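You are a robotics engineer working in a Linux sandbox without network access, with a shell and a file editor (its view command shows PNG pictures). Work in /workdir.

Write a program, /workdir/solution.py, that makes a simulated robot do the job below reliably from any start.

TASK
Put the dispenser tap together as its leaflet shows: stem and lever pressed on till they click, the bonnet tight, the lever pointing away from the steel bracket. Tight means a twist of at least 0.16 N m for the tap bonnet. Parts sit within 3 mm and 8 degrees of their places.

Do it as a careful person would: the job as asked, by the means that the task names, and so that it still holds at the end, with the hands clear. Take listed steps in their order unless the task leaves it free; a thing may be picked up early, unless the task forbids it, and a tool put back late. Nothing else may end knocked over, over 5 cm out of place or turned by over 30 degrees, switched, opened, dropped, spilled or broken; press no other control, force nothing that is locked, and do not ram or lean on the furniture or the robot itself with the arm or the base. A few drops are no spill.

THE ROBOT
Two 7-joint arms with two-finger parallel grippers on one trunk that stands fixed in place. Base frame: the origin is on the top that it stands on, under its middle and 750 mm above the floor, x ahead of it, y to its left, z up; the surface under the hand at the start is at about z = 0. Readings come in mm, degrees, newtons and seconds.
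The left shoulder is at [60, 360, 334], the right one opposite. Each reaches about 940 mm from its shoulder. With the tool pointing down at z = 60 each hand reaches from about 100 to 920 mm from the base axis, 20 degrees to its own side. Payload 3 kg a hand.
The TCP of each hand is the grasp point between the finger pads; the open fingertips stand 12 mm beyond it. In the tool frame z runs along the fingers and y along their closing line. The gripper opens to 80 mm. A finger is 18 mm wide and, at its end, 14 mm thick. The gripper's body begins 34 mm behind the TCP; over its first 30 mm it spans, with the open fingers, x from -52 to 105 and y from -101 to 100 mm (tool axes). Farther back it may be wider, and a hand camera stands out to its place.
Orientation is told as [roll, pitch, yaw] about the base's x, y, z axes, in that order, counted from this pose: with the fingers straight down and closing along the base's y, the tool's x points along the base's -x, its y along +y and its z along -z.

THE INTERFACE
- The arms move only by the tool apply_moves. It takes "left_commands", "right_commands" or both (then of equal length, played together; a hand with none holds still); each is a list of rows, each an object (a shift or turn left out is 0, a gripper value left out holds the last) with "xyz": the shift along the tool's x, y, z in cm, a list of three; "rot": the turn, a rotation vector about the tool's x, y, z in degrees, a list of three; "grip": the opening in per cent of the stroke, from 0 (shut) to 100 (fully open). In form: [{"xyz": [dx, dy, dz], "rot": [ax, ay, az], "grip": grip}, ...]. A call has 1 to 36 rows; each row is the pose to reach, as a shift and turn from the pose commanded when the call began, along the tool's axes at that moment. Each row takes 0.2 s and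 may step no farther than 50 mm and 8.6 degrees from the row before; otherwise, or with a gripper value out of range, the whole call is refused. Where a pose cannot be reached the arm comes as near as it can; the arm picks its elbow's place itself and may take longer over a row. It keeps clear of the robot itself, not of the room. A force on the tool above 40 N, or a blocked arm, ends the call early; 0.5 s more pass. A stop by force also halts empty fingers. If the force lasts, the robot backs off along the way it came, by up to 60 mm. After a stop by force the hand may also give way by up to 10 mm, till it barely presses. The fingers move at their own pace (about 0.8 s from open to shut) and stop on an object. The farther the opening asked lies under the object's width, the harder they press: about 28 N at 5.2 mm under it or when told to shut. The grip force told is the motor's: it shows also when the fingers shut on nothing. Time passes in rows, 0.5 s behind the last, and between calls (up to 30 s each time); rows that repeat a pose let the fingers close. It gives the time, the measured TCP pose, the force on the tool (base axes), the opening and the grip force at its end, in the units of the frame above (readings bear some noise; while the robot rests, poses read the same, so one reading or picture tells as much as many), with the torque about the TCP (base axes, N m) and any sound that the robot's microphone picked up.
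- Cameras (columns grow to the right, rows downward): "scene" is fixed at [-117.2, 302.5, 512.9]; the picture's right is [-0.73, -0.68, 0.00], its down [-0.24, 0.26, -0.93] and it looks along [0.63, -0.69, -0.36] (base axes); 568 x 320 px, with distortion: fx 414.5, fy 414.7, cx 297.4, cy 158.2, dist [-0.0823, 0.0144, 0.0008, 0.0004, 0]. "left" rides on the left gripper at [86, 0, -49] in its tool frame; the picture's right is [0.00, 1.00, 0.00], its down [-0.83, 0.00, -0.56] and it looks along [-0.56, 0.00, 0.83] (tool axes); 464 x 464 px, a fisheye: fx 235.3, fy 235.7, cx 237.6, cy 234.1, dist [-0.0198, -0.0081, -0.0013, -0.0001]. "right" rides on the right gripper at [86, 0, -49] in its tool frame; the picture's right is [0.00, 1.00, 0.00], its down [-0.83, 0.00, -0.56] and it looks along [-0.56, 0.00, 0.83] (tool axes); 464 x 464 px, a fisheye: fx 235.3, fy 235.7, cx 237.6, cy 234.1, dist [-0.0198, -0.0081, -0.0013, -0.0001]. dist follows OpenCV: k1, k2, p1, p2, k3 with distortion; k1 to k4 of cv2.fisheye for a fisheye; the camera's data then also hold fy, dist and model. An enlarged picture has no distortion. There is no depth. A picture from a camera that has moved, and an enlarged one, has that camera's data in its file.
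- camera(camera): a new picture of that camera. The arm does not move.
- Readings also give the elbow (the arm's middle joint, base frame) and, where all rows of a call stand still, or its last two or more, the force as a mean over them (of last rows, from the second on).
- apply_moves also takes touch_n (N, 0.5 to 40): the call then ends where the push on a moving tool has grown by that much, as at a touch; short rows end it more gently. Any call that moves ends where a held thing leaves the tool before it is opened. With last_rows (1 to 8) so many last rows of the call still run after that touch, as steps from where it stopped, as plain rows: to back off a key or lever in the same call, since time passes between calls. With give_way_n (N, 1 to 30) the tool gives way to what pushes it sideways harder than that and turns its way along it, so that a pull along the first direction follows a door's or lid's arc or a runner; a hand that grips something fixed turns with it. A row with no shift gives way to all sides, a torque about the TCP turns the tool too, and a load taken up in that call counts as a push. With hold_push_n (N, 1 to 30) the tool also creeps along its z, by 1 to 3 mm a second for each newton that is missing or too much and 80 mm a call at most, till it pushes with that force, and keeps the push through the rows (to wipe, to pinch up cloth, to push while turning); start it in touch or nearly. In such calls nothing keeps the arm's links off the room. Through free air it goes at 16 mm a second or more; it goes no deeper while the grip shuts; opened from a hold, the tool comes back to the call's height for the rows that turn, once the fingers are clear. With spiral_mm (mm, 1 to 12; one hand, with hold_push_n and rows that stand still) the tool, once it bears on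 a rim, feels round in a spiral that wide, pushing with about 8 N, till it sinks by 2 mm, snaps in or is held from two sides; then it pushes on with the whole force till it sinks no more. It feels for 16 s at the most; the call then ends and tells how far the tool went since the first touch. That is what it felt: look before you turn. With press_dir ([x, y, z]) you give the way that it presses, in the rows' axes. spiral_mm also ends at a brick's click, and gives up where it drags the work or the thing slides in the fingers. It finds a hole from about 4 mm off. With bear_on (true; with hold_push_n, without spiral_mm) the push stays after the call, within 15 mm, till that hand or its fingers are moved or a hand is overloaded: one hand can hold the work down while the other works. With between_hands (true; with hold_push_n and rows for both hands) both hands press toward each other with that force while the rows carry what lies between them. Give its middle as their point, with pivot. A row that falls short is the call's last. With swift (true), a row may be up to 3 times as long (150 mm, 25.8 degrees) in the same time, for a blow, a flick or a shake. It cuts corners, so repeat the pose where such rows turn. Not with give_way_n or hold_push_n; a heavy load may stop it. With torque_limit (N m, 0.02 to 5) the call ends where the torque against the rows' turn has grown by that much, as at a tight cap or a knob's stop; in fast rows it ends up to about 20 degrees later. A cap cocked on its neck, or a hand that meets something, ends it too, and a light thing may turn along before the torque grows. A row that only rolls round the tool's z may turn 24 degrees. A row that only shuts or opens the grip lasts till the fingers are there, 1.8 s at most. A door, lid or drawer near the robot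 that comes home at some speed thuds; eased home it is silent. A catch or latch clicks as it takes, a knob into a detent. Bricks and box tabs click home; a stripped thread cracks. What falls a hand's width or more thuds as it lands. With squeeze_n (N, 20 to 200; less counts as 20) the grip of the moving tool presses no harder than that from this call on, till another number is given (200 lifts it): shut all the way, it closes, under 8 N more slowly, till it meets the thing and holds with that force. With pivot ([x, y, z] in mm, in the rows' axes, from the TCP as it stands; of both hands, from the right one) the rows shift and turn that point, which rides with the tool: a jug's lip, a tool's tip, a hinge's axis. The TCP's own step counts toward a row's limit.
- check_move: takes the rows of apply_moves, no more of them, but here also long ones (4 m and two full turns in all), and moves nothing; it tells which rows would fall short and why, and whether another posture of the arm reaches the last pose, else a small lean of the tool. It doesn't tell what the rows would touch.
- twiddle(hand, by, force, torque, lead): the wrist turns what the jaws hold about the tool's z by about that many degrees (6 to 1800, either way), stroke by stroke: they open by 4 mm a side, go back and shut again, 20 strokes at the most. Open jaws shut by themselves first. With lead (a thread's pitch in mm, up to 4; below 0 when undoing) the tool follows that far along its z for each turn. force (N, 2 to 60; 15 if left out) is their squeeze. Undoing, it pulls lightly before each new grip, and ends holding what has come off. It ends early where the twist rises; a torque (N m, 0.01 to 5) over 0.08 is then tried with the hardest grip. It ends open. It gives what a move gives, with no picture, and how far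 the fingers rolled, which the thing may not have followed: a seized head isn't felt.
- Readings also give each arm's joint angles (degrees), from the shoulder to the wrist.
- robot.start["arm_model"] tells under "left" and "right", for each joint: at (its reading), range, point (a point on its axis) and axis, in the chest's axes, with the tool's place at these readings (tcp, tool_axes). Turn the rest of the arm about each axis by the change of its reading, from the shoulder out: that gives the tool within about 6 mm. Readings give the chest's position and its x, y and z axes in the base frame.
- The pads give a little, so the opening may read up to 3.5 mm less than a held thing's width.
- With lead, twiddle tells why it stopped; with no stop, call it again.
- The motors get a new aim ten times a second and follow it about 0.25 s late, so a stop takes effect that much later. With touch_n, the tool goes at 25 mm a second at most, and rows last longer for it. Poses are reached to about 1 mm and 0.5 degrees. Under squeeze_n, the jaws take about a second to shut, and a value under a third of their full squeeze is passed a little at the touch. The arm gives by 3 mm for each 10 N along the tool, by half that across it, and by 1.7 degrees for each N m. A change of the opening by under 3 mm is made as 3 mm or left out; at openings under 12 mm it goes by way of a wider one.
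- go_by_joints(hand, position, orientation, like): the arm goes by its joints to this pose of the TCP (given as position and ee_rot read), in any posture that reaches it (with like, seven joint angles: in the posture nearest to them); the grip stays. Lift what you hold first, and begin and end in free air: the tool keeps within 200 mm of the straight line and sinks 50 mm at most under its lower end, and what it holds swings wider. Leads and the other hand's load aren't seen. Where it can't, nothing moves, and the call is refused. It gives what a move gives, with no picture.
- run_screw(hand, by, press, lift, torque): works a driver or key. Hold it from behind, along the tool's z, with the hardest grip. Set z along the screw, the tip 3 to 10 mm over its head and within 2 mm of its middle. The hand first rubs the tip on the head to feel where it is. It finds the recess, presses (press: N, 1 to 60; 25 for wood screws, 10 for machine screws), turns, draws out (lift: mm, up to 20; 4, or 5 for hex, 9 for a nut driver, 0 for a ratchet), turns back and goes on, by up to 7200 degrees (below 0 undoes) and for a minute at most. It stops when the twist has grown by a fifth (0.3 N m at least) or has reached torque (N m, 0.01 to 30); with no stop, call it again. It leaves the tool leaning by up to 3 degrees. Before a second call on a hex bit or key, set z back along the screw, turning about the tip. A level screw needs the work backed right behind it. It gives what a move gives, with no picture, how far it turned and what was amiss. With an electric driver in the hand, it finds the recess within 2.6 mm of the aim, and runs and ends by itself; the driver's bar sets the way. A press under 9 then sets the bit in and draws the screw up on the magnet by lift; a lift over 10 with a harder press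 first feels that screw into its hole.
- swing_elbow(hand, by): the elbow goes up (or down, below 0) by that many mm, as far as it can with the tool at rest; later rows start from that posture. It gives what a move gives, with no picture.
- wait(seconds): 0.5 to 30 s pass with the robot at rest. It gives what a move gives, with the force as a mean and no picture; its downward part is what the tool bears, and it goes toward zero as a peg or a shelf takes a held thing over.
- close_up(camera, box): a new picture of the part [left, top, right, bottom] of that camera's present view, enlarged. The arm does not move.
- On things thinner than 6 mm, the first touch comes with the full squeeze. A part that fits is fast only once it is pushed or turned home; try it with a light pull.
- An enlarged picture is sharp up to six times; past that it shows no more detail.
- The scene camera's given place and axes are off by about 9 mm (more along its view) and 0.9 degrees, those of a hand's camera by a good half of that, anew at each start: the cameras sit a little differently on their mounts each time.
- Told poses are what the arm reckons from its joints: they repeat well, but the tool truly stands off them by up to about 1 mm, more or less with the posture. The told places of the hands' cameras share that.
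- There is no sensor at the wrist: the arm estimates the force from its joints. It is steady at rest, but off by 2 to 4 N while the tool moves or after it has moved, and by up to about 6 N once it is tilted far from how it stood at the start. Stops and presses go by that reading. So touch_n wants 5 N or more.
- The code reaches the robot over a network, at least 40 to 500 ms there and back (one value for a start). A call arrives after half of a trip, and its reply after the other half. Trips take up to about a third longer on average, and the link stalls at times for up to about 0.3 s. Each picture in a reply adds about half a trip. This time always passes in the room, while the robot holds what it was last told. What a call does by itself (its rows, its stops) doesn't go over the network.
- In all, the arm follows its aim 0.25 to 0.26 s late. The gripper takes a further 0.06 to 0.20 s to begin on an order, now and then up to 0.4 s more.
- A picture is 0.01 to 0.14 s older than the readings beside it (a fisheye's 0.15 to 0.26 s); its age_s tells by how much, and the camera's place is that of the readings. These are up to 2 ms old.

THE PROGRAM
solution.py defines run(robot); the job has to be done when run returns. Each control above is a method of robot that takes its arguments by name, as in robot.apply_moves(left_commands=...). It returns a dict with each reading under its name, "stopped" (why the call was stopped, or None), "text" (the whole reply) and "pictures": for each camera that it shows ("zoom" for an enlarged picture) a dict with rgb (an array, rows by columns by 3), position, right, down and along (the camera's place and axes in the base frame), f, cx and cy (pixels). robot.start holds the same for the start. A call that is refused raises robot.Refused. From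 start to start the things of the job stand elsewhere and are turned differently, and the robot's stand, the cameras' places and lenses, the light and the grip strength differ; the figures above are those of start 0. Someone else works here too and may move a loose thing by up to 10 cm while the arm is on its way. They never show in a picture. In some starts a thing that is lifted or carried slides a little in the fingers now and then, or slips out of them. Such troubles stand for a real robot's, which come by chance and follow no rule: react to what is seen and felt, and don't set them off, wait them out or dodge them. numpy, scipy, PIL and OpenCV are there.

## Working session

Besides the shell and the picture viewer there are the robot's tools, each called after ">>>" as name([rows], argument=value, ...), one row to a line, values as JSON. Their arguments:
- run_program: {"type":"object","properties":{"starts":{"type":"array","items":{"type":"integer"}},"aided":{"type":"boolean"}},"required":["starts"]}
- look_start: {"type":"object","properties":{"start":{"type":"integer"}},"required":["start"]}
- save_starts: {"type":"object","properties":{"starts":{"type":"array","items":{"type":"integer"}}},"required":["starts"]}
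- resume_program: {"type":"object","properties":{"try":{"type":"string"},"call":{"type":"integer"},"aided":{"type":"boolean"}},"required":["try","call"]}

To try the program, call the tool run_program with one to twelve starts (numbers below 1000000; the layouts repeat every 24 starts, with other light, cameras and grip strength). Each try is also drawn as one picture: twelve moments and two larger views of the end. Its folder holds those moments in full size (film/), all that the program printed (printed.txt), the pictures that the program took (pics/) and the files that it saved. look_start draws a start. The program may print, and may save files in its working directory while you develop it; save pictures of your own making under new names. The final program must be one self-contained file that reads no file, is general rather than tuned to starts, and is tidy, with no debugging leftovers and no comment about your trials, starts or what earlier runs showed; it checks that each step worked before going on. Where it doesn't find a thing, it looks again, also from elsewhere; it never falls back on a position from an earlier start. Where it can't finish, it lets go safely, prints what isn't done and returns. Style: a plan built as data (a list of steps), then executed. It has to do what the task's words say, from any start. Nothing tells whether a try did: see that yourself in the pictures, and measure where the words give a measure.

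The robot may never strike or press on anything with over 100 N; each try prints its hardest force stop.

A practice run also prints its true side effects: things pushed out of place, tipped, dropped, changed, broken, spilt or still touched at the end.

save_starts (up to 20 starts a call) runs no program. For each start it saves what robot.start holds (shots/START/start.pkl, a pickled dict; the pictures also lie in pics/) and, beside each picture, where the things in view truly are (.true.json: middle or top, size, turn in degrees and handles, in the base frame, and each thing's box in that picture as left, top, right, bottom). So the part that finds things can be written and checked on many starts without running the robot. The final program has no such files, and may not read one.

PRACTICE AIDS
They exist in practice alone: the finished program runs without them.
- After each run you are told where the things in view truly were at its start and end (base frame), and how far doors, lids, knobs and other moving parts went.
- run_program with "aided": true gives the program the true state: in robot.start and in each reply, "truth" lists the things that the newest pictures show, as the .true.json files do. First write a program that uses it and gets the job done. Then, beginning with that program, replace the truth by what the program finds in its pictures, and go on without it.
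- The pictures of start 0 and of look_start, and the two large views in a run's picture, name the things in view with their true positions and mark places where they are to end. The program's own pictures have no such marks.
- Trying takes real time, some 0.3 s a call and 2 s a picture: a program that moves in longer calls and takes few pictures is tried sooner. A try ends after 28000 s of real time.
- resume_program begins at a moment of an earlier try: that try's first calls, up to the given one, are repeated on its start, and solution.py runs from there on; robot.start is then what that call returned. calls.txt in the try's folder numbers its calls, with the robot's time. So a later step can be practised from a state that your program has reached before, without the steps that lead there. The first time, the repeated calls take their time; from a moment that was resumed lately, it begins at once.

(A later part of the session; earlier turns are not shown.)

```bash
cd /workdir && head -12 dev.py | cut -c1-150; export OMP_NUM_THREADS=1 OPENBLAS_NUM_THREADS=1; (timeout 570 python3 t5.py 0 1 2 3 4 5 6 7 8 9 10 11 > o_a.txt 2>&1 &) ; timeout 570 python3 t5.py 12 13 14 15 16 17 18 19 20 21 22 23 > o_b.txt 2>&1; sleep 20; cat o_a.txt o_b.txt | sed -E 's/ p-?[0-9]+ l[0-9]+ w[0-9]+\/[0-9]+//g'
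```

```text
import sys,glob,pickle,json
for _f in sorted(glob.glob('/workdir/src/[a-z]_*.py')): exec(compile(open(_f).read(),_f,'exec'))
from PIL import Image
from geo import sheet, truth
np.set_printoptions(suppress=True,linewidth=170,precision=2)
def camT(p): return pose(p['position'],Rotation.from_matrix(np.stack([p['right'],p['down'],p['along']],1)).as_matrix())
def draw(view,edges,frame,col=(0,255,0),im=None,s=1):
    if im is None:
        im=view.rgb.astype(np.float32); im=(255*np.clip(im/np.percentile(im,99.5),0,1)**0.7).astype(np.uint8)
        im=cv2.resize(im,None,fx=s,fy=s,interpolation=cv2.INTER_CUBIC)
    P=edges.seen(view,frame)[0]
    for u in view.project(carry(frame,P)):
0 sea 8 8s | ste 27 > 6 4s | spr 7 2s | bon 5 0s | lev 11 4s
1 sea 8 6s | ste 33 > 8 17s | spr 6 2s | bon 5 1s | lev 7 0s
2 sea 11 2s | ste 31 > 4 9s | spr 7 10s | bon 13 10s | lev 12 0s
3 sea 9 7s | ste 10 1s | spr 5 1s | bon 6 1s | lev 20 0s
4 sea 6 1s | ste 37 > 7 13s | spr 6 4s | bon 10 3s | lev 23 6s
5 sea 8 6s | ste 6 0s | spr 5 2s | bon 9 4s | lev 12 0s
6 sea 6 2s | ste 6 0s | spr 6 1s | bon 6 2s | lev 7 0s
7 sea 6 2s | ste 50R > 15 33s | spr 6 1s | bon 6 0s | lev 11 0s
8 sea 9 6s | ste 10 1s | spr 6 0s | bon 6 1s | lev 6 0s
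9 sea 6 2s | ste 22 > 5 3s | spr 6 3s | bon 7 3s | lev 8 0s
10 sea 10 1s | ste 67R > 8 26s | spr 6 4s | bon 7 3s | lev 18 1s
11 sea 9 9s | ste 20 > 7 4s | spr 10 1s | bon 9 4s | lev 6 0s
12 sea 7 4s | ste 28 > 11 7s | spr 6 2s | bon 7 0s | lev 22 1s
13 sea 8 8s | ste 37R > 15 41s | spr 15 1s | bon 43R > 6 29s | lev 15 3s
14 sea 10 1s | ste 11 3s | spr 7 5s | bon 8 4s | lev 41R > 5 16s
15 sea 5 3s | ste 5 0s | spr 6 0s | bon 10 1s | lev 13 5s
16 sea 7 5s | ste 6 0s | spr 6 1s | bon 7 1s | lev 6 0s
17 sea 6 2s | ste 6 0s | spr 6 0s | bon 5 1s | lev 12 1s
18 sea 5 2s | ste 39R ROUTE > 14 ROUTE 68s | spr 6 1s | bon 6 0s | lev 7 1s
19 sea 10 6s | ste 34 > 8 23s | spr 7 11s | bon 6 2s | lev 22 5s
20 sea 5 2s | ste 39R > 6 20s | spr 6 0s | bon 7 4s | lev 20 0s
21 sea 8 7s | ste 28 > 11 11s | spr 9 1s | bon 6 2s | lev 13 0s
22 sea 13 4s | ste 36R > 10 16s | spr 13 1s | bon 9 0s | lev 15 5s
23 sea 40R > 6 26s | ste 9 2s | spr 5 1s | bon 10 1s | lev 12 4s
```

```bash
cd /workdir && ls && wc -l src/* && cat mk.sh && md5sum solution.py new.py final_a.py
```

```text
__pycache__
ba.py
ba2.py
bd.py
coil.py
dbg.py
dbg_r.py
dev.py
e1.py
e2.py
e3.py
e4.py
e5.py
e6.py
e7.py
ed.py
ex1.py
ex2.py
ex3.py
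ex4.py
ex5.py
ex6.py
ex7.py
ex8.py
ex9.py
exS.py
exl.py
exlib.py
f13.py
final_a.py
geo.py
lf.sh
lg.sh
lib0.py
mk.sh
mont.py
new.py
o_a.txt
o_b.txt
ov.py
p_ref.py
padfit.py
padfit2.py
pics
r32.sh
runs
s149.pkl
shapefit.py
shots
solution.py
src
src_v1
src_v2
src_v3
src_v4
src_v5
st.py
start0
t1.py
t10.py
t11.py
t12.py
t13.py
t13b.py
t14.py
t15.py
t16.py
t17.py
t18.py
t19.py
t2.py
t20.py
t21.py
t22.py
t23.py
t24.py
t25.py
t26.py
t27.py
t28.py
t29.py
t3.py
t30.py
t31.py
t32.py
t33.py
t4.py
t5.py
t6.py
t7.py
t8.py
t9.py
tab.py
tb.sh
tdrag.py
tprobe.py
v
   187 src/a_core.py
   168 src/b_models.py
   194 src/c_vision.py
    85 src/d_kinematics.py
   102 src/e_collision.py
    97 src/g_arm.py
    69 src/h_eye.py
   416 src/i_survey.py
   441 src/j_plan.py
   443 src/k_hand.py
    37 src/l_job.py
  2239 total
#!/bin/bash
# mk.sh [extra files]: builds solution.py
cd /workdir; cat src/[a-z]_*.py "$@" > solution.py; python3 -m py_compile solution.py
323f68751438d5505b17a9fc44ba1edf  solution.py
323f68751438d5505b17a9fc44ba1edf  new.py
e72d951471a8c24c6597b078af7685c3  final_a.py
```

```bash
cd /workdir && cat dbg.py; ls runs | tail -30
```

```text
# ================================================================ development overlay
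import pickle, time, traceback
np.set_printoptions(suppress=True,linewidth=200,precision=1)
LOG=open('log.txt','w')
def log(*a): print(*a,file=LOG); LOG.flush()
NCALL=[0]; CROPS=[]; WK=[]
_print=print
def print(*a,file=None): _print(*a,file=LOG) if file or a[0].startswith('While') else _print(*a)
def overlay(view,pairs,label,extra=None):
    im=view.rgb.astype(np.float32); im=(255*np.clip(im/np.percentile(im,99.5),0,1)**0.7).astype(np.uint8)
    for (model,frame),col in zip(pairs,((0,255,0),(255,0,255),(255,255,0))):
        for u in view.project(carry(frame,model.seen(view,frame)[0])):
            cv2.circle(im,(int(round(u[0]*16)),int(round(u[1]*16))),10,col,-1,cv2.LINE_AA,4)
    n=len(CROPS); CROPS.append(n)
    cv2.putText(im,'%d %s'%(n,label),(4,18),0,0.6,(0,0,0),4); cv2.putText(im,'%d %s'%(n,label),(4,18),0,0.6,(255,255,0),1)
    cv2.imwrite('o%03d.jpg'%n,im[...,::-1])
    w=WK[0].world
    pickle.dump(dict(pic={k:v for k,v in view.picture.items()},tool=view.tool,op=view.opening,camera=view.camera,frames=[f for m,f in pairs],label=label,extra=extra,
        tap=w.tap,board=w.board,fixed=[(s.shape.clouds,s.margin) for s in w.fixed],seated={p.name:h for p,h in w.seated.items()},places={p.name:f for p,f in w.places.items()},truth=dict(WK[0].robot.truth)),open('o%03d.pkl'%n,'wb'))
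    return n
class Spy:
    def __init__(s,r): s.r=r; s.start=r.start if 'right' in r.start.get('pictures',{}) else {**r.wait(seconds=0.5),'pictures':r.camera(camera='right')['pictures']}; s.Refused=r.Refused; s.truth={}
    def __getattr__(s,name):
        f=getattr(s.r,name)
        def g(**k):
            try: r=f(**k)
            except s.Refused as e: log('REFUSED',name,str(e)[:300],k.get('like') and np.array(k['like'])); raise
            NCALL[0]+=1
            for t in r.get('truth',[]) or []: s.truth[t['name']]=t
            if name not in('camera','close_up','check_move'):
                o=' '.join('%s=%s'%(a[:3],b) for a,b in k.items() if a not in('right_commands','left_commands','hand','position','orientation','like'))
                x=[l for l in r['text'].split('\n') if l and not l.strip().startswith(('left','right_','chest','clock','truth','right joints allow','stopped','stops so far'))]
                q=np.array(r['right_joint angles']); dev=' dev %.0f'%abs(q-k['like']).max() if k.get('like') else ''
                log('#%d t%.0f'%(NCALL[0],r['clock']),name[:2],len(k.get('right_commands',[])) or '',o,np.array(r['right_position']),str(q.round().astype(int).tolist()).replace(' ','') if name[0]=='g' or r['stopped'] else '','F',np.array(r['right_wrist_force']),r['right_torque'][2],'op',r['right_opening'],round(r['right_grip_force']),dev,('STOP '+r['stopped'].replace('(right hand)','')[:70]) if r['stopped'] else '',' / '.join(x)[:300])
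            return r
        return g
def pz(part,f): return '%s mid %s tilt %.1f az %.0f yaw %.1f'%(part.name,carry(f,part.middle),angle(f[:3,2],Z),yaw_of(f[:3,2]),yaw_of(f[:3,0]))
_TN={'seal cup':'seal cup','stem':'valve stem','spring':'tap spring','bonnet':'tap bonnet','lever':'blue tap lever'}
def tru(part):
    t=WK[0].robot.truth.get(_TN[part.name]); return 'TRUE %s tilt %s'%(t['centre'],t.get('tilt')) if t else ''
_fh=fit_held
def fit_held(part,view,guess,grip,lifted):
    f,s=_fh(part,view,guess,grip,lifted); n=overlay(view,[(part.shape,f)],'held %.2f'%s,(part.name,guess,grip.point,grip.tool,grip.width,lifted))
    a,b=inverse(view.tool)@guess,inverse(view.tool)@f
    log('  o%d held'%n,pz(part,f),'sup %.2f'%s,'point',carry(b,grip.point),'moved',carry(b,grip.point)-carry(a,grip.point),difference(a,b)[3:],tru(part)); return f,s
_ol=locate_closely
def locate_closely(part,view,frame,levels):
    f,s=_ol(part,view,frame,levels)
    log('  o%d look'%overlay(view,[(part.shape,f)],'look %.2f'%s,(part.name,frame)),pz(part,f),'sup %.2f'%s,tru(part))
    return f,s
_fi=fit_in_tap
def fit_in_tap(part,views,tap):
    f=_fi(part,views,tap)
    log('  o%d INTAP'%overlay(views[-1],[] if f is None else [(part.shape,f)],'in',(part.name,)),part.name,*(['None'] if f is None else [(f-tap)[:3,3]+Z*tap[2,3],'tilt %.1f yaw %.1f'%(angle(f[:3,2],Z),yaw_of(f[:3,0])),'sup %.2f'%fit(part.shape,views,f,springs(*[.01]*6),[0.5])[1]]),tru(part)); return f
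_ti=Worker.tap_in
def _tap_in(self,view):
    t=self.world.tap; f=_ti(self,view); log('  tap',f[:3,3],'by',difference(t,f)[:3],'sight',unit(self.world.tap[:3,3]+70*Z-view.eye)); return f
Worker.tap_in=_tap_in
_rd=World.read
def _read(self,st):
    _rd(self,st); log('SURVEY tap',self.tap[:3,3],'board',None if self.board is None else self.board[:3,3],*['\n    '+pz(p,f)+' '+tru(p) for p,f in self.places.items()])
World.read=_read
def pitch_of(g): return round(float(np.degrees(np.arctan2(g.tool[2,0],-g.tool[2,2]))))
_bp=Planner.best_pick
def _best(self,frame):
    t=time.time(); r=_bp(self,frame)
    if r[1] is None: log('PICK NONE',pz(self.part,frame))
    else:
        same,grip,reach=r[1]
        log('PICK',self.part.name,'cost %.0f'%r[0],'point',grip.point,'w',grip.width,'rough'*grip.rough,'pitch',pitch_of(grip),'lean %.0f'%angle(reach.goal[:3,2],-Z),'goal',reach.goal[:3,3],'open %.1f'%reach.opening,'q',reach.joints.round(),'%.0fs'%(time.time()-t))
    return r
Planner.best_pick=_best
def _wrap(name,after=None):
    f=getattr(Worker,name)
    def g(self,*a):
        r=f(self,*a); after(self,r); return r
    def h(self,*a):
        log(name.upper(),'call',NCALL[0]); return f(self,*a)
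    setattr(Worker,name,g if after else h)
for _n in ('lay_down','feel_in','press','let_go'): _wrap(_n)
_wrap('twist',lambda w,r: log('TWIST %.2f'%r))
_sk=Arm.sink
def _sink(self,*a):
    r=_sk(self,*a); w=WK[0]; log('SUNK push %.1f'%r,'' if w.part is None else 'held at %s'%w.held()[:3,3]); return r
Arm.sink=_sink
def _save(w):
    W=w.world
    pickle.dump(dict(mount=w.eye.mount,tap=W.tap,board=W.board,fixed=[(s.shape.clouds,s.margin) for s in W.fixed],places={p.name:f for p,f in W.places.items()},seated={p.name:h for p,h in W.seated.items()},clicked=[p.name for p in w.clicked]),open('state%d.pkl'%NCALL[0],'wb'))
def _load(w,path):
    d=pickle.load(open(path,'rb')); W=w.world; N={p.name:p for p in PARTS}
    w.eye.mount,W.tap,W.board=d['mount'],d['tap'],d['board']; W.fixed=[Solid(c,margin=m) for c,m in d['fixed']]
    W.places={N[k]:f for k,f in d['places'].items()}; W.seated={N[k]:h for k,h in d['seated'].items()}; w.clicked={N[k] for k in d['clicked']}
_co=carry_out
RESUME=None
def carry_out(worker,aim,action,*things):
    if not WK:
        WK.append(worker)
        if RESUME: _load(worker,RESUME[0])
    if RESUME and aim in [s[0] for s in PLAN[:RESUME[1]]]: return True
    log('STEP',aim,'call',NCALL[0],'cpu %.0f'%time.process_time()); _save(worker)
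    def act(w,*t):
        try: return action(w,*t)
        except (Failed,w.robot.Refused): raise
        except Exception: log('CRASH',traceback.format_exc()); raise
    return _co(worker,aim,act,*things)
_run=run
def run(robot):
    try: _run(Spy(robot)); log('END call',NCALL[0],'cpu %.0f'%time.process_time())
    except Exception: log('CRASH',traceback.format_exc()); raise
_ld=Worker.lay_down
def _lay(self,plan):
    if plan is not None:
        f=plan.goal@inverse(self.grip.tool); log('LAYPLAN',pz(self.part,f),'up',f[2,:3].round(2).tolist(),'rest',nearest_rest(self.part,f)[0],'lean %.0f'%angle(plan.goal[:3,2],-Z),'pitch',pitch_of(self.grip),'firm',self.grip.firm,self.grip.rough)
    return _ld(self,plan)
Worker.lay_down=_lay
041_start125
041_start128
041_start129
041_start130
041_start131
041_start132
041_start133
041_start134
041_start135
041_start136
041_start137
041_start139
042_start134
043_start139
044_start134
045_start140
045_start141
045_start142
045_start143
045_start144
045_start145
045_start146
045_start147
045_start148
045_start149
045_start150
045_start151
046_start149
047_start149
048_start146
```

```bash
cd /workdir && cp dbg.py dbg_r.py; sed -i "s#^RESUME=None#RESUME=('/workdir/s149.pkl',8)#" dbg_r.py; ./mk.sh dbg_r.py; cat src/j_plan.py
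```

```text
# ---------------------------------------------------------------- planning grips and ways

HOVER, TRAVEL_GAP, TAP_LEVEL, UPRIGHT = 45.0, 18.0, 45.0, 4.0
# Costs: of laying a part down for a new grip, of a plan good enough to look no further, of a rough grip and of a roll.
REGRIP, FAIR, ROUGH, ROLL = 8.0, 14.0, 34.0, 40.0
# How far the hand pitches, either way, to roll a part over as it lays it down.
ROLLING_PITCHES = (-32, 45)
NOTHING = (np.inf, None)


def dearer(plan, by):
    return plan[0] + by, plan[1]


def cheapest(options, price, slack=0.0):
    """The best, give or take the slack, of rising (least cost, option) pairs; price gives further cost and outcome."""
    best = NOTHING
    for least, option in options:
        if least + slack >= best[0]:
            break
        further, result = price(option)
        if least + further < best[0]:
            best = (least + further, result)
    return best


def joint_cost(path, near=None):
    """For each posture, a cost for being near a joint's limit, and far from the other posture."""
    ease = np.minimum(np.minimum(joint_room(path), 171 - path[:, 3]), 20)
    change = 0 if near is None else np.maximum(abs(path - near).max(1) - 60, 0) / 60
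    return np.where(ease > 3.5, 25 / np.maximum(ease, 1) - 1.25, np.inf) + change


def room_cost(solids, path):
    room = np.minimum(links_gaps(solids, path).min(0), 25)
    return np.where(room > 0, 30 / (np.maximum(room, 0) + 5) - 1, np.inf)


def posture_for(solids, tools, near):
    """The cost of the handiest posture from which the arm can follow the tool poses, and that posture."""
    found = postures(tools[-1], 5)
    found = found[joint_cost(found) < np.inf]
    if not len(found):
        return NOTHING
    costs = joint_cost(found, near) + room_cost(solids, found)

    def price(index):
        path = np.vstack([found[index], *follow(found[index], tools[-2::-1])])
        strain = joint_cost(path) + room_cost(solids, path)
        return strain.max() - strain[0] + max(abs(np.diff(path, axis=0)).max(initial=0) - 8, 0), path[-1]

    return cheapest([(costs[i], i) for i in np.argsort(costs)[:18:3]], price, 0.7)


class Reach:
    """A way for the hand to come down to a pose: against which direction, from which height and posture, how far open.

    lean is a turn that the hand starts with and gives up as it comes down.
    """

    def __init__(self, goal, up, hover, joints, opening, lean=np.zeros(3)):
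        self.goal, self.up, self.hover, self.joints, self.opening = goal, up, hover, joints, opening
        self.way = np.r_[up, lean / hover]

    def above(self, height):
        return nudged(self.goal, self.way * height)

    def height_of(self, tool):
        return (tool - self.goal)[:3, 3] @ self.up


def descent(tool, up, heights):
    return [shifted(tool, up * height) for height in heights]


def way_in(solids, tool, ups, hover, width, passing, give):
    """The cost, goal, direction and opening for bringing the hand to the pose, short by up to give where it must be.

    width is the opening on the part, passing the least that gets past it.
    """
    for play in (10, 5):
        opening = min(passing + play, 80)
        closing = np.linspace(width, opening, int((opening - width) / 24) + 2)
        lifts = np.linspace(0, give, 13)
        lifts = lifts[HAND_CORNERS.gaps(solids, descent(tool, ups[0], lifts), opening, 1) >= SLIT]
        goals = (shifted(tool, ups[0] * lift) for lift in lifts)
        goal = next((g for g in goals if FINE_HAND.gaps(solids, [g], closing, 1).min() >= SLIT), None)
        if goal is None or opening < passing + 4:
            continue
        heights = hover * np.array([0.1, 0.22, 0.4, 0.65, 1])
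        rooms = [(FINE_HAND.gaps(solids, descent(goal, up, heights), opening, 4), up) for up in ups]
        rooms = [(gaps.min() + gaps[-1] / 4 - 1, up) for gaps, up in rooms if gaps.min() >= SLIT]
        room, up = max(rooms, key=first, default=(-9, None))
        if room > (2 if play > 5 else -9):
            return (10 - play) / 3 + 1.5 * (4 - room) + 2 * (goal - tool)[2, 3] / give, (goal, up, opening)
    return NOTHING


def spins(part, frame):
    """The poses that are the same to a part."""
    if not part.round:
        return frame[None]
    sides = [frame, frame @ pose(Z * 12, DOWN)] if part is SPRING else [frame]
    upright = abs(frame[2, 2]) > 0.995
    return np.array([spun(side, yaw_of(side[0 if upright else 2, :3]) + by)
                     for side in sides for by in np.arange(0, 360, 7.5 if upright else 15)])


def nearest_rest(part, frame):
    """The rank of the rest that is nearest to a part's pose, and the turn into it."""
    ups = [(rank, same[:3, :3] @ up) for rank, up in enumerate(part.rests) for same in spins(part, frame)]
    rank, up = max(ups, key=lambda pair: pair[1][2])
    return rank, swing(up, Z)


def settled(part, frame):
    """The pose into which a part drops when it is let go just over the table."""
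    return part.lying(nearest_rest(part, frame)[1] @ frame[:3, :3], carry(frame, part.middle) * (1, 1, 0))


def rolls_needed(part, rank):
    """How often a part at that rest has to be rolled over before a grip on it can put it in."""
    upright = part.rests[rank][2]
    return int(upright < -0.5) + int(upright < 0.5 and not part.round)


@functools.cache
def rolled_rank(part, grip):
    """The rank of the handiest rest into which that grip can surely roll the part."""
    falls = [nearest_rest(part, pose(axes=swing(grip.tool[:3, :3] @ -leaning(pitch), Z))) for pitch in ROLLING_PITCHES]
    return min((rank for rank, fall in falls if np.linalg.norm(turn_of(fall)) < 35), default=len(part.rests))


def holds(frames, grip):
    """Those of a lying part's poses in which the grip comes from above, and a cost for the hand's slant in each."""
    rises = np.clip(frames[:, 2, :3] @ grip.tool[:3, :3], -1, 1)
    lean, skew = np.degrees(np.arccos(-rises[:, 2])), np.degrees(np.arcsin(abs(rises[:, 1])))
    fit_ = (lean < 62) & (skew < 42)
    return frames[fit_], (lean / 20 + skew / 8)[fit_]


def free_places(solids, tap, near):
    """A few places on the bare table with room round them for the fingers and the hand, each with a cost."""
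    places = box(np.arange(220, 521, 15), tap[1, 3] + np.arange(-270, 166, 15), [0])
    low, high = (gap(solids, places[:, None] + height * Z, enough=room) for height, room in ((10, 70), (55, 125)))
    costs = (-low / 8 - high / 10 + np.maximum(340 - np.linalg.norm((places - SHOULDER)[:, :2], axis=1), 0) / 20
             + np.linalg.norm(places - near, axis=1) / 200)
    found = []
    for index in np.argsort(costs):
        if low[index] > 36 and len(found) < 6 and all(np.linalg.norm(places[index] - p) > 55 for _, p in found):
            found.append((costs[index], places[index]))
    return [(cost - found[0][0], place) for cost, place in found]


def roomy(solids, options):
    """Of (cost, tool pose, opening, option) rows, the costs and options that leave the hand room, cheapest first."""
    options = sorted(options, key=first)
    for start in range(0, len(options), 200):
        some = options[start:start + 200]
        for hand in (HAND_CORNERS, COARSE_HAND):
            if some:
                _, tools, openings, _ = zip(*some)
                some = list(itertools.compress(some, hand.gaps(solids, tools, openings, 1) >= SLIT))
        yield from ((cost, option) for cost, _, _, option in some)


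def pinched(local, more=0.0, deeper=0.0):
    """For rows of points in the tool's frame, how far either way those reach that lie between pads so much larger."""
    x, y, z = np.moveaxis(local, -1, 0)
    between_pads = np.maximum(np.maximum(abs(x) - 8.7, z - deeper - 11.8), (abs(x) + z - deeper - 18.2) * 0.7) < more
    return np.array([np.where(between_pads, side * y, -40).max(1) for side in (-1, 1)])


def rough_grips(solids, part, frame):
    """Ways to take a cramped part anyhow, found by drawing hand poses ever closer round the best so far.

    A draw is the hand's yaw, skew and pitch and the place of its pads; one finger may sweep the part along.
    The part must not grow wider toward the pads' edges, or it would squirt out.
    """
    points, middle = carry(frame, part.skin), carry(frame, part.middle)
    sweep_cost = 0.8 if points[:, 2].min() > 1.5 or middle[2] > 13 else 0.15 if part.round else 0.4

    def rate(draws):
        yaws = about(2, np.radians(draws[:, 0]))
        tools = np.tile(np.eye(4), (len(draws), 1, 1))
        tools[:, :3, :3] = yaws @ about(0, np.radians(draws[:, 1])) @ about(1, np.radians(draws[:, 2])) @ DOWN
        tools[:, :3, 3] = middle + (yaws @ draws[:, 3:, None])[..., 0] - 7 * tools[:, :3, 2]
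        local = (points - tools[:, None, :3, 3]) @ tools[:, :3, :3]
        inner, sides, outer = (pinched(local, more) for more in (-2.5, 0, 2))
        width, sweep = sides.sum(0), (sides[1] - sides[0]) / 2
        opening = 2 * pinched(local, 3, 30).max(0) + 5.5
        room = np.minimum(COARSE_HAND.gaps(solids, tools, np.minimum(opening, 80), 3),
                          COARSE_HAND.gaps(solids, tools, np.maximum(width, 0), 3))
        jam = gap(solids, points[::4] + 2 * Z - (sweep[:, None] * tools[:, :3, 1] * (1, 1, 0))[:, None], enough=0)
        taper = (np.minimum(outer - inner, 6) + (outer - inner) / 10).sum(0)
        cost = (5 * taper + np.maximum(5 - width, 0) + abs(sweep) * sweep_cost - jam
                + abs(draws[:, 1:4]) @ (0.3, 0.05, 0.2)
                + (3 - room) + 8 * np.maximum(SLIT + 0.7 - room, 0) + 15 * np.maximum(opening - 81, 0))
        return cost, tools, width, sweep

    chance, found = np.random.default_rng(0), []
    for yaw, pitch in itertools.product(range(0, 360, 30), (-30, 30)):
        best = np.array([yaw, 0, pitch, 0, 0, 0]) + chance.normal(size=(80, 6)) * (12, 4, 16, 5, 10, 3)
        for _ in range(16):
            spread = 2 * np.cov(best.T) + 0.05 * np.eye(6)
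            draws = np.vstack([best[:10], chance.multivariate_normal(best.mean(0), spread, 70)])
            cost, tools, widths, sweeps = rate(draws)
            best, index = draws[np.argsort(cost)[:14]], cost.argmin()
        own = inverse(frame) @ tools[index]
        grip = Grip(carry(own, (0, sweeps[index], 7)), own, max(widths[index], 5), give=1.5, rough=True)
        found.append((cost[index], (grip, tools[index])))
    return sorted((option for option in found if option[0] < 60), key=first)


class Planner:
    """Plans how to get one part into the tap. Each plan is a cost and an outcome; spoilt tool poses cost more."""

    def __init__(self, world, part, near, spoilt):
        self.world, self.part, self.near, self.spoilt = world, part, near, spoilt
        self.solids, self.outlooks = world.solids(but=part), {}
        self.fitting, self.setting_down = map(functools.cache, (self.fitting, self.setting_down))
        self.places = free_places(self.solids[1:], world.tap, tool_at(near)[:3, 3])
        self.rests = [self.going_on(cost + 3 * rank, frame, frame, rank) for cost, place in self.places
                      for rank, up in enumerate(part.rests) for frame in part.resting(up, range(0, 360, 30), place)]

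    def reach(self, tool, ups, hover, width, passing, give):
        cost, way = way_in(self.solids, tool, ups, hover, width, passing, give)
        if way is None:
            return NOTHING
        goal, up, opening = way
        hover = max(hover - (goal - tool)[2, 3], 20)
        strain, joints = posture_for(self.solids, descent(goal, up, np.linspace(hover, 0, 4)), self.near)
        alike = [np.linalg.norm(difference(goal, other) / (12, 12, 12, 25, 25, 25)) < 1 for other in self.spoilt]
        return cost + strain + 8 * sum(alike), Reach(goal, up, hover, joints, opening)

    def on_table(self, frame, grip, tool, give):
        """The reach for a lying part: from straight above or along the fingers, if possible with the part in sight."""
        ups = [unit(Z - tool[:3, 1] * tool[2, 1]), -tool[:3, 2]]
        ups = [Z] if frame[2, 3] > TAP_LEVEL else ups if angle(*ups) > 8 else ups[:1]
        tools = [t for up in ups for t in descent(tool, up, range(0, 25, 4))]
        local = carry_each(np.array([inverse(t) @ frame for t in tools]), self.part.skin)
        passing = 2 * abs(local[(abs(local[..., 0]) < 11) & (local[..., 2] < 13.5), 1]).max(initial=0)
        eye, points = carry(shifted(tool, 30 * ups[0]), MOUNT[:3, 3]), carry(frame, self.part.skin[::8])
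        hidden = np.any([solid.shape.hides(eye, points) for solid in self.solids[1:]], axis=0).mean()
        plan = self.reach(tool, ups, HOVER, grip.width, max(passing, grip.width), give)
        return dearer(plan, 8 * hidden * (frame[2, 3] < TAP_LEVEL))

    def at_tap(self, tools, hover, width, give):
        """The reach for the handiest of some tool poses over the tap."""
        costs = [joint_cost(postures(tool, 8), self.near).min(initial=np.inf) for tool in tools]
        return cheapest([(costs[i], i) for i in np.argsort(costs)],
                        lambda i: dearer(self.reach(tools[i], [Z], hover, width, width, give), -costs[i]), 3)

    def fitting(self, grip):
        """The reach that puts the part, held in that grip, into the tap."""
        part = self.part
        tools = [tool for tool in spins(part, self.world.in_tap(part.landing))[::2] @ grip.tool
                 if angle(tool[:3, 2], -Z) < 100 and abs(tool[2, 1]) < 0.7]
        if not grip.firm or not tools:
            return NOTHING
        low_camera = max(45 - carry(tools[0], MOUNT[:3, 3])[2] + tools[0][2, 3], 0) / 10
        return dearer(self.at_tap(tools, part.brink + 20 - part.landing, grip.width, max(part.fall, 0.1)), low_camera)

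    def from_above(self, height, width, aside=0):
        """The reach that has the lowest edge of the fingertips at that height, aside of the tap's axis."""
        down = pose(self.world.in_tap(height)[:3, 3], DOWN)
        tools = [spun(down, yaw) @ pose(axes=turn(pitch * Y)) @ pose((6.5 * np.sign(pitch), aside, -12))
                 for yaw in range(0, 360, 30) for pitch in (0, -14, 14)]
        return self.at_tap(tools, 20, width, 0.1)

    def turning(self, height, width, stroke):
        """The reach that has the fingers round the tap's axis, the wrist wound back to roll by the stroke."""
        def leaned(joints, yaw):
            reach = Reach(tool_at(joints), Z, HOVER, None, width, 10 * heading(yaw))
            path = follow(joints, [reach.above(height) for height in np.linspace(0, HOVER, 4)[1:]])
            reach.joints = path[-1]
            return (joint_cost(path) + room_cost(self.solids, path)).max(), reach

        def price(joints):
            tools = [spun(tool_at(joints), by) for by in np.linspace(0, stroke, 11)]
            if FINE_HAND.gaps(self.solids, tools, width, 1).min() < SLIT:
                return NOTHING
            return min((leaned(joints, yaw) for yaw in range(0, 360, 60)), key=first)

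        starts = postures(pose(self.world.in_tap(height + 12)[:3, 3], DOWN), 3)
        starts[:, 6] = JOINT_RANGE[6].mean() - stroke / 3
        costs = joint_cost(starts, self.near) + room_cost(self.solids, starts)
        return cheapest([(costs[i], starts[i]) for i in np.argsort(costs)[:30:2]], price)

    def going_on(self, cost, frame, rest, rank):
        """For laying the part down in a pose from which it comes to a rest: the least cost, that pose and the outlook.

        The outlook is a function that gives the further cost. If the part cannot go straight in from that rest,
        the rest should be unlike those that it has been taken from.
        """
        rolls, key = rolls_needed(self.part, rank), tuple((rest[:3] / (0.1, 0.1, 0.1, 10)).round().flat)
        stale = sum(4 * (1 + rest[:3, 2] @ other[:3, 2]) ** 2 * np.exp(-np.linalg.norm((rest - other)[:3, 3]) / 250)
                    for other in self.world.taken_from[self.part] if abs(rest[2, 2] - other[2, 2]) < 0.5)

        def outlook():
            if not rolls:
                return min(self.direct_pick(rest, FAIR)[0], 30 + 10 * rank + stale)
            grips = [grip for grip in self.part.grips if rolled_rank(self.part, grip) < rank]
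            return min(self.pick(rest, grips, lambda grip: (0, None), FAIR)[0], 60) - FAIR

        least = cost + (ROLL * rolls + FAIR + stale if rolls else 0)
        return least, frame, self.outlooks.setdefault(key, functools.cache(outlook))

    def laying(self, grip, rests, give):
        """The reach for the best of some (least cost, pose, outlook) in which to lay the part down."""
        def price(option):
            frame, outlook = option
            cost, reach = self.on_table(frame, grip, frame @ grip.tool, give)
            return NOTHING if cost == np.inf else (cost + outlook(), reach)

        options = [(REGRIP + cost, shifted(frame @ grip.tool, give * Z), grip.width + 5, (frame, outlook))
                   for cost, frame, outlook in rests]
        return cheapest(itertools.islice(roomy(self.solids, options), 80), price, FAIR)

    def setting_down(self, grip):
        """Lays the part down for a new grip: in a pose of rest or, to roll it over, with the hand pitched far."""
        if grip.rough:
            return NOTHING
        rests = [(cost + slant, same, outlook) for cost, frame, outlook in self.rests if grip.firm
                 for same, slant in zip(*holds(spins(self.part, frame)[::2], grip))]
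        best = self.laying(grip, rests, 3)
        from_below = grip.tool[2, 2] > 0.5
        pitches = (*ROLLING_PITCHES, 0) if not grip.firm or from_below and best[0] > ROUGH + 10 else ()
        return min([best] + [self.putting_back(grip, -leaning(pitch)) for pitch in pitches], key=first)

    def putting_back(self, grip, up):
        """Lays the part down with that direction of the tool upward, however it then topples."""
        axes = swing(grip.tool[:3, :3] @ up, Z)
        rank, fall = nearest_rest(self.part, pose(axes=axes))
        frames = [(cost + np.linalg.norm(turn_of(fall)) / 2, self.part.lying(turn(yaw * Z) @ axes, place))
                  for cost, place in self.places for yaw in range(0, 360, 20)]
        rests = [self.going_on(cost, frame, settled(self.part, frame), rank) for cost, frame in frames]
        return self.laying(grip, rests, 10)

    def pick(self, frame, grips, onward, slack, limit=np.inf):
        """The part's pose, one of the grips and the reach for picking it up; onward plans the grip's use."""
        frames, options, known = spins(self.part, frame), [], {}
        for grip in grips:
            for (same, slant), twist in itertools.product(zip(*holds(frames, grip)), grip.twists):
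                cost = grip.cost + slant + abs(twist) / 6
                if cost < limit:
                    tool = pivoted(same @ grip.tool, carry(same, grip.point), about(2, np.radians(twist)))
                    options.append((cost, shifted(tool, grip.give * Z), grip.width + 5, (same, grip, tool)))

        def price(option):
            same, grip, tool = option
            enough = grip not in known and sum(ROUGH < cost < np.inf for cost in known.values()) >= 30
            cost, reach = NOTHING if enough or known.get(grip) == np.inf else self.on_table(same, grip, tool, grip.give)
            if cost < np.inf:
                known[grip] = onward(grip)[0]
            return cost + known.get(grip, 0), (same, grip, reach)

        return cheapest(roomy(self.solids, options), price, slack)

    def direct_pick(self, frame, limit=np.inf):
        """The same for a grip that puts the part straight in."""
        return self.pick(frame, [grip for grip in self.part.grips if grip.firm], self.fitting, 4, limit)

    def grab(self, frame):
        """The same for a rough grip."""
        def price(option):
            grip, tool = option
            cost, reach = self.on_table(frame, grip, tool, grip.give)
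            return ROUGH + cost, (frame, grip, reach)

        return cheapest(rough_grips(self.solids, self.part, frame), price, ROUGH + 4)

    def best_pick(self, frame):
        part = self.part
        best, ahead = self.direct_pick(frame), 1.6 * ROLL * rolls_needed(part, nearest_rest(part, frame)[0])
        if best[0] > FAIR + REGRIP:
            best = min(best, self.pick(frame, part.grips, self.setting_down, FAIR + REGRIP + ahead / 3), key=first)
        cramped = all(np.linalg.norm((carry(frame, part.middle) - place)[:2]) > 40 for _, place in self.places)
        if best[0] < (ROUGH + 4 + ahead if cramped else np.inf):
            return best
        return min(best, dearer(self.grab(frame), ahead), key=first)


def route(solids, start, goal, opening, load, chance):
    """Postures that lead from one to the other while the arm, and the points of its load, keep clear.

    Toward an end that is close to a solid, less room is asked from that solid. No stop on the way has the upper arm
    upright, as the robot then shares the turn between its first and third joint in its own way.
    """
    def gaps(path):
        tools, least = tool_at(path), links_gaps(solids, path) + 10
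        points = np.concatenate([COARSE_HAND.at(tools, opening), carry_each(tools, load)], axis=1)
        room = np.r_[COARSE_HAND.room, np.zeros(len(load))]
        least[:-1] = np.minimum(least[:-1], gap_to_each(solids, points, room, TRAVEL_GAP))
        return least

    def farthest(a, b):
        """The last posture on the way from a to b up to which all is clear."""
        path = np.linspace(a, b, int(abs(b - a).max() / 2) + 2)
        apart = np.linalg.norm(tool_at(path)[:, None, :3, 3] - tool_at(ends)[:, :3, 3], axis=2)
        grown = np.maximum(abs(path[:, None] - ends).max(2) / 4, apart / 10)
        needed = np.minimum((slack[:, None] + grown).min(2), TRAVEL_GAP)
        for k in range(1, len(path), 8):
            blocked = np.flatnonzero((gaps(path[k:k + 8]) < needed[:, k:k + 8]).any(0))
            if len(blocked):
                return path[k + blocked[0] - 1]
        return b

    def grow(tree, target):
        way = min(tree, key=lambda way: np.linalg.norm((way[-1] - target) * (1, 1, 1, 1, 0.6, 0.6, 0.4)))
        reached = farthest(way[-1], target)
        if reached is not target:
            reached = way[-1] + 0.8 * (reached - way[-1])
        if abs(reached[1]) < UPRIGHT and reached is not start and reached is not goal:
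            return way
        tree.append(way + [reached])
        return tree[-1]

    ends = np.array([start, goal])
    slack = np.minimum(gaps(ends) - 1.5, 8)
    trees = [[start]], [[goal]]
    ways = [start], grow(trees[1], start)
    for count in range(1500):
        if ways[0][-1] is ways[1][-1]:
            way, steps = ways[0] + ways[1][-2::-1], [start]
            while steps[-1] is not goal:
                after = next(i for i, posture in enumerate(way) if posture is steps[-1]) + 1
                steps.append(next((p for p in way[:after:-1] if farthest(steps[-1], p) is p), way[after]))
            stops = [p for a, b in zip(steps, steps[1:]) for p in np.linspace(a, b, int(abs(b - a).max() / 45) + 2)[1:]]
            return [posture for posture in stops[:-1] if abs(posture[1]) >= UPRIGHT] + [goal]
        side = count % 2
        via = ends[side] + chance.uniform() ** 2 * (ends[1 - side] - ends[side])
        via += chance.normal(0, min(10 + count / 6, 60), 7)
        if count % 4 < 2:
            via = trees[side][chance.integers(len(trees[side]))][-1]
            via, = follow(via, [shifted(tool_at(via), chance.normal((-25, 25, 50), 45))])
        way = grow(trees[side], np.clip(via, JOINT_RANGE[:, 0] + 6, JOINT_RANGE[:, 1] - 6))
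        ways = (way, grow(trees[1 - side], way[-1]))[::1 - 2 * side]
    raise Failed("there is no clear way for the arm")
```

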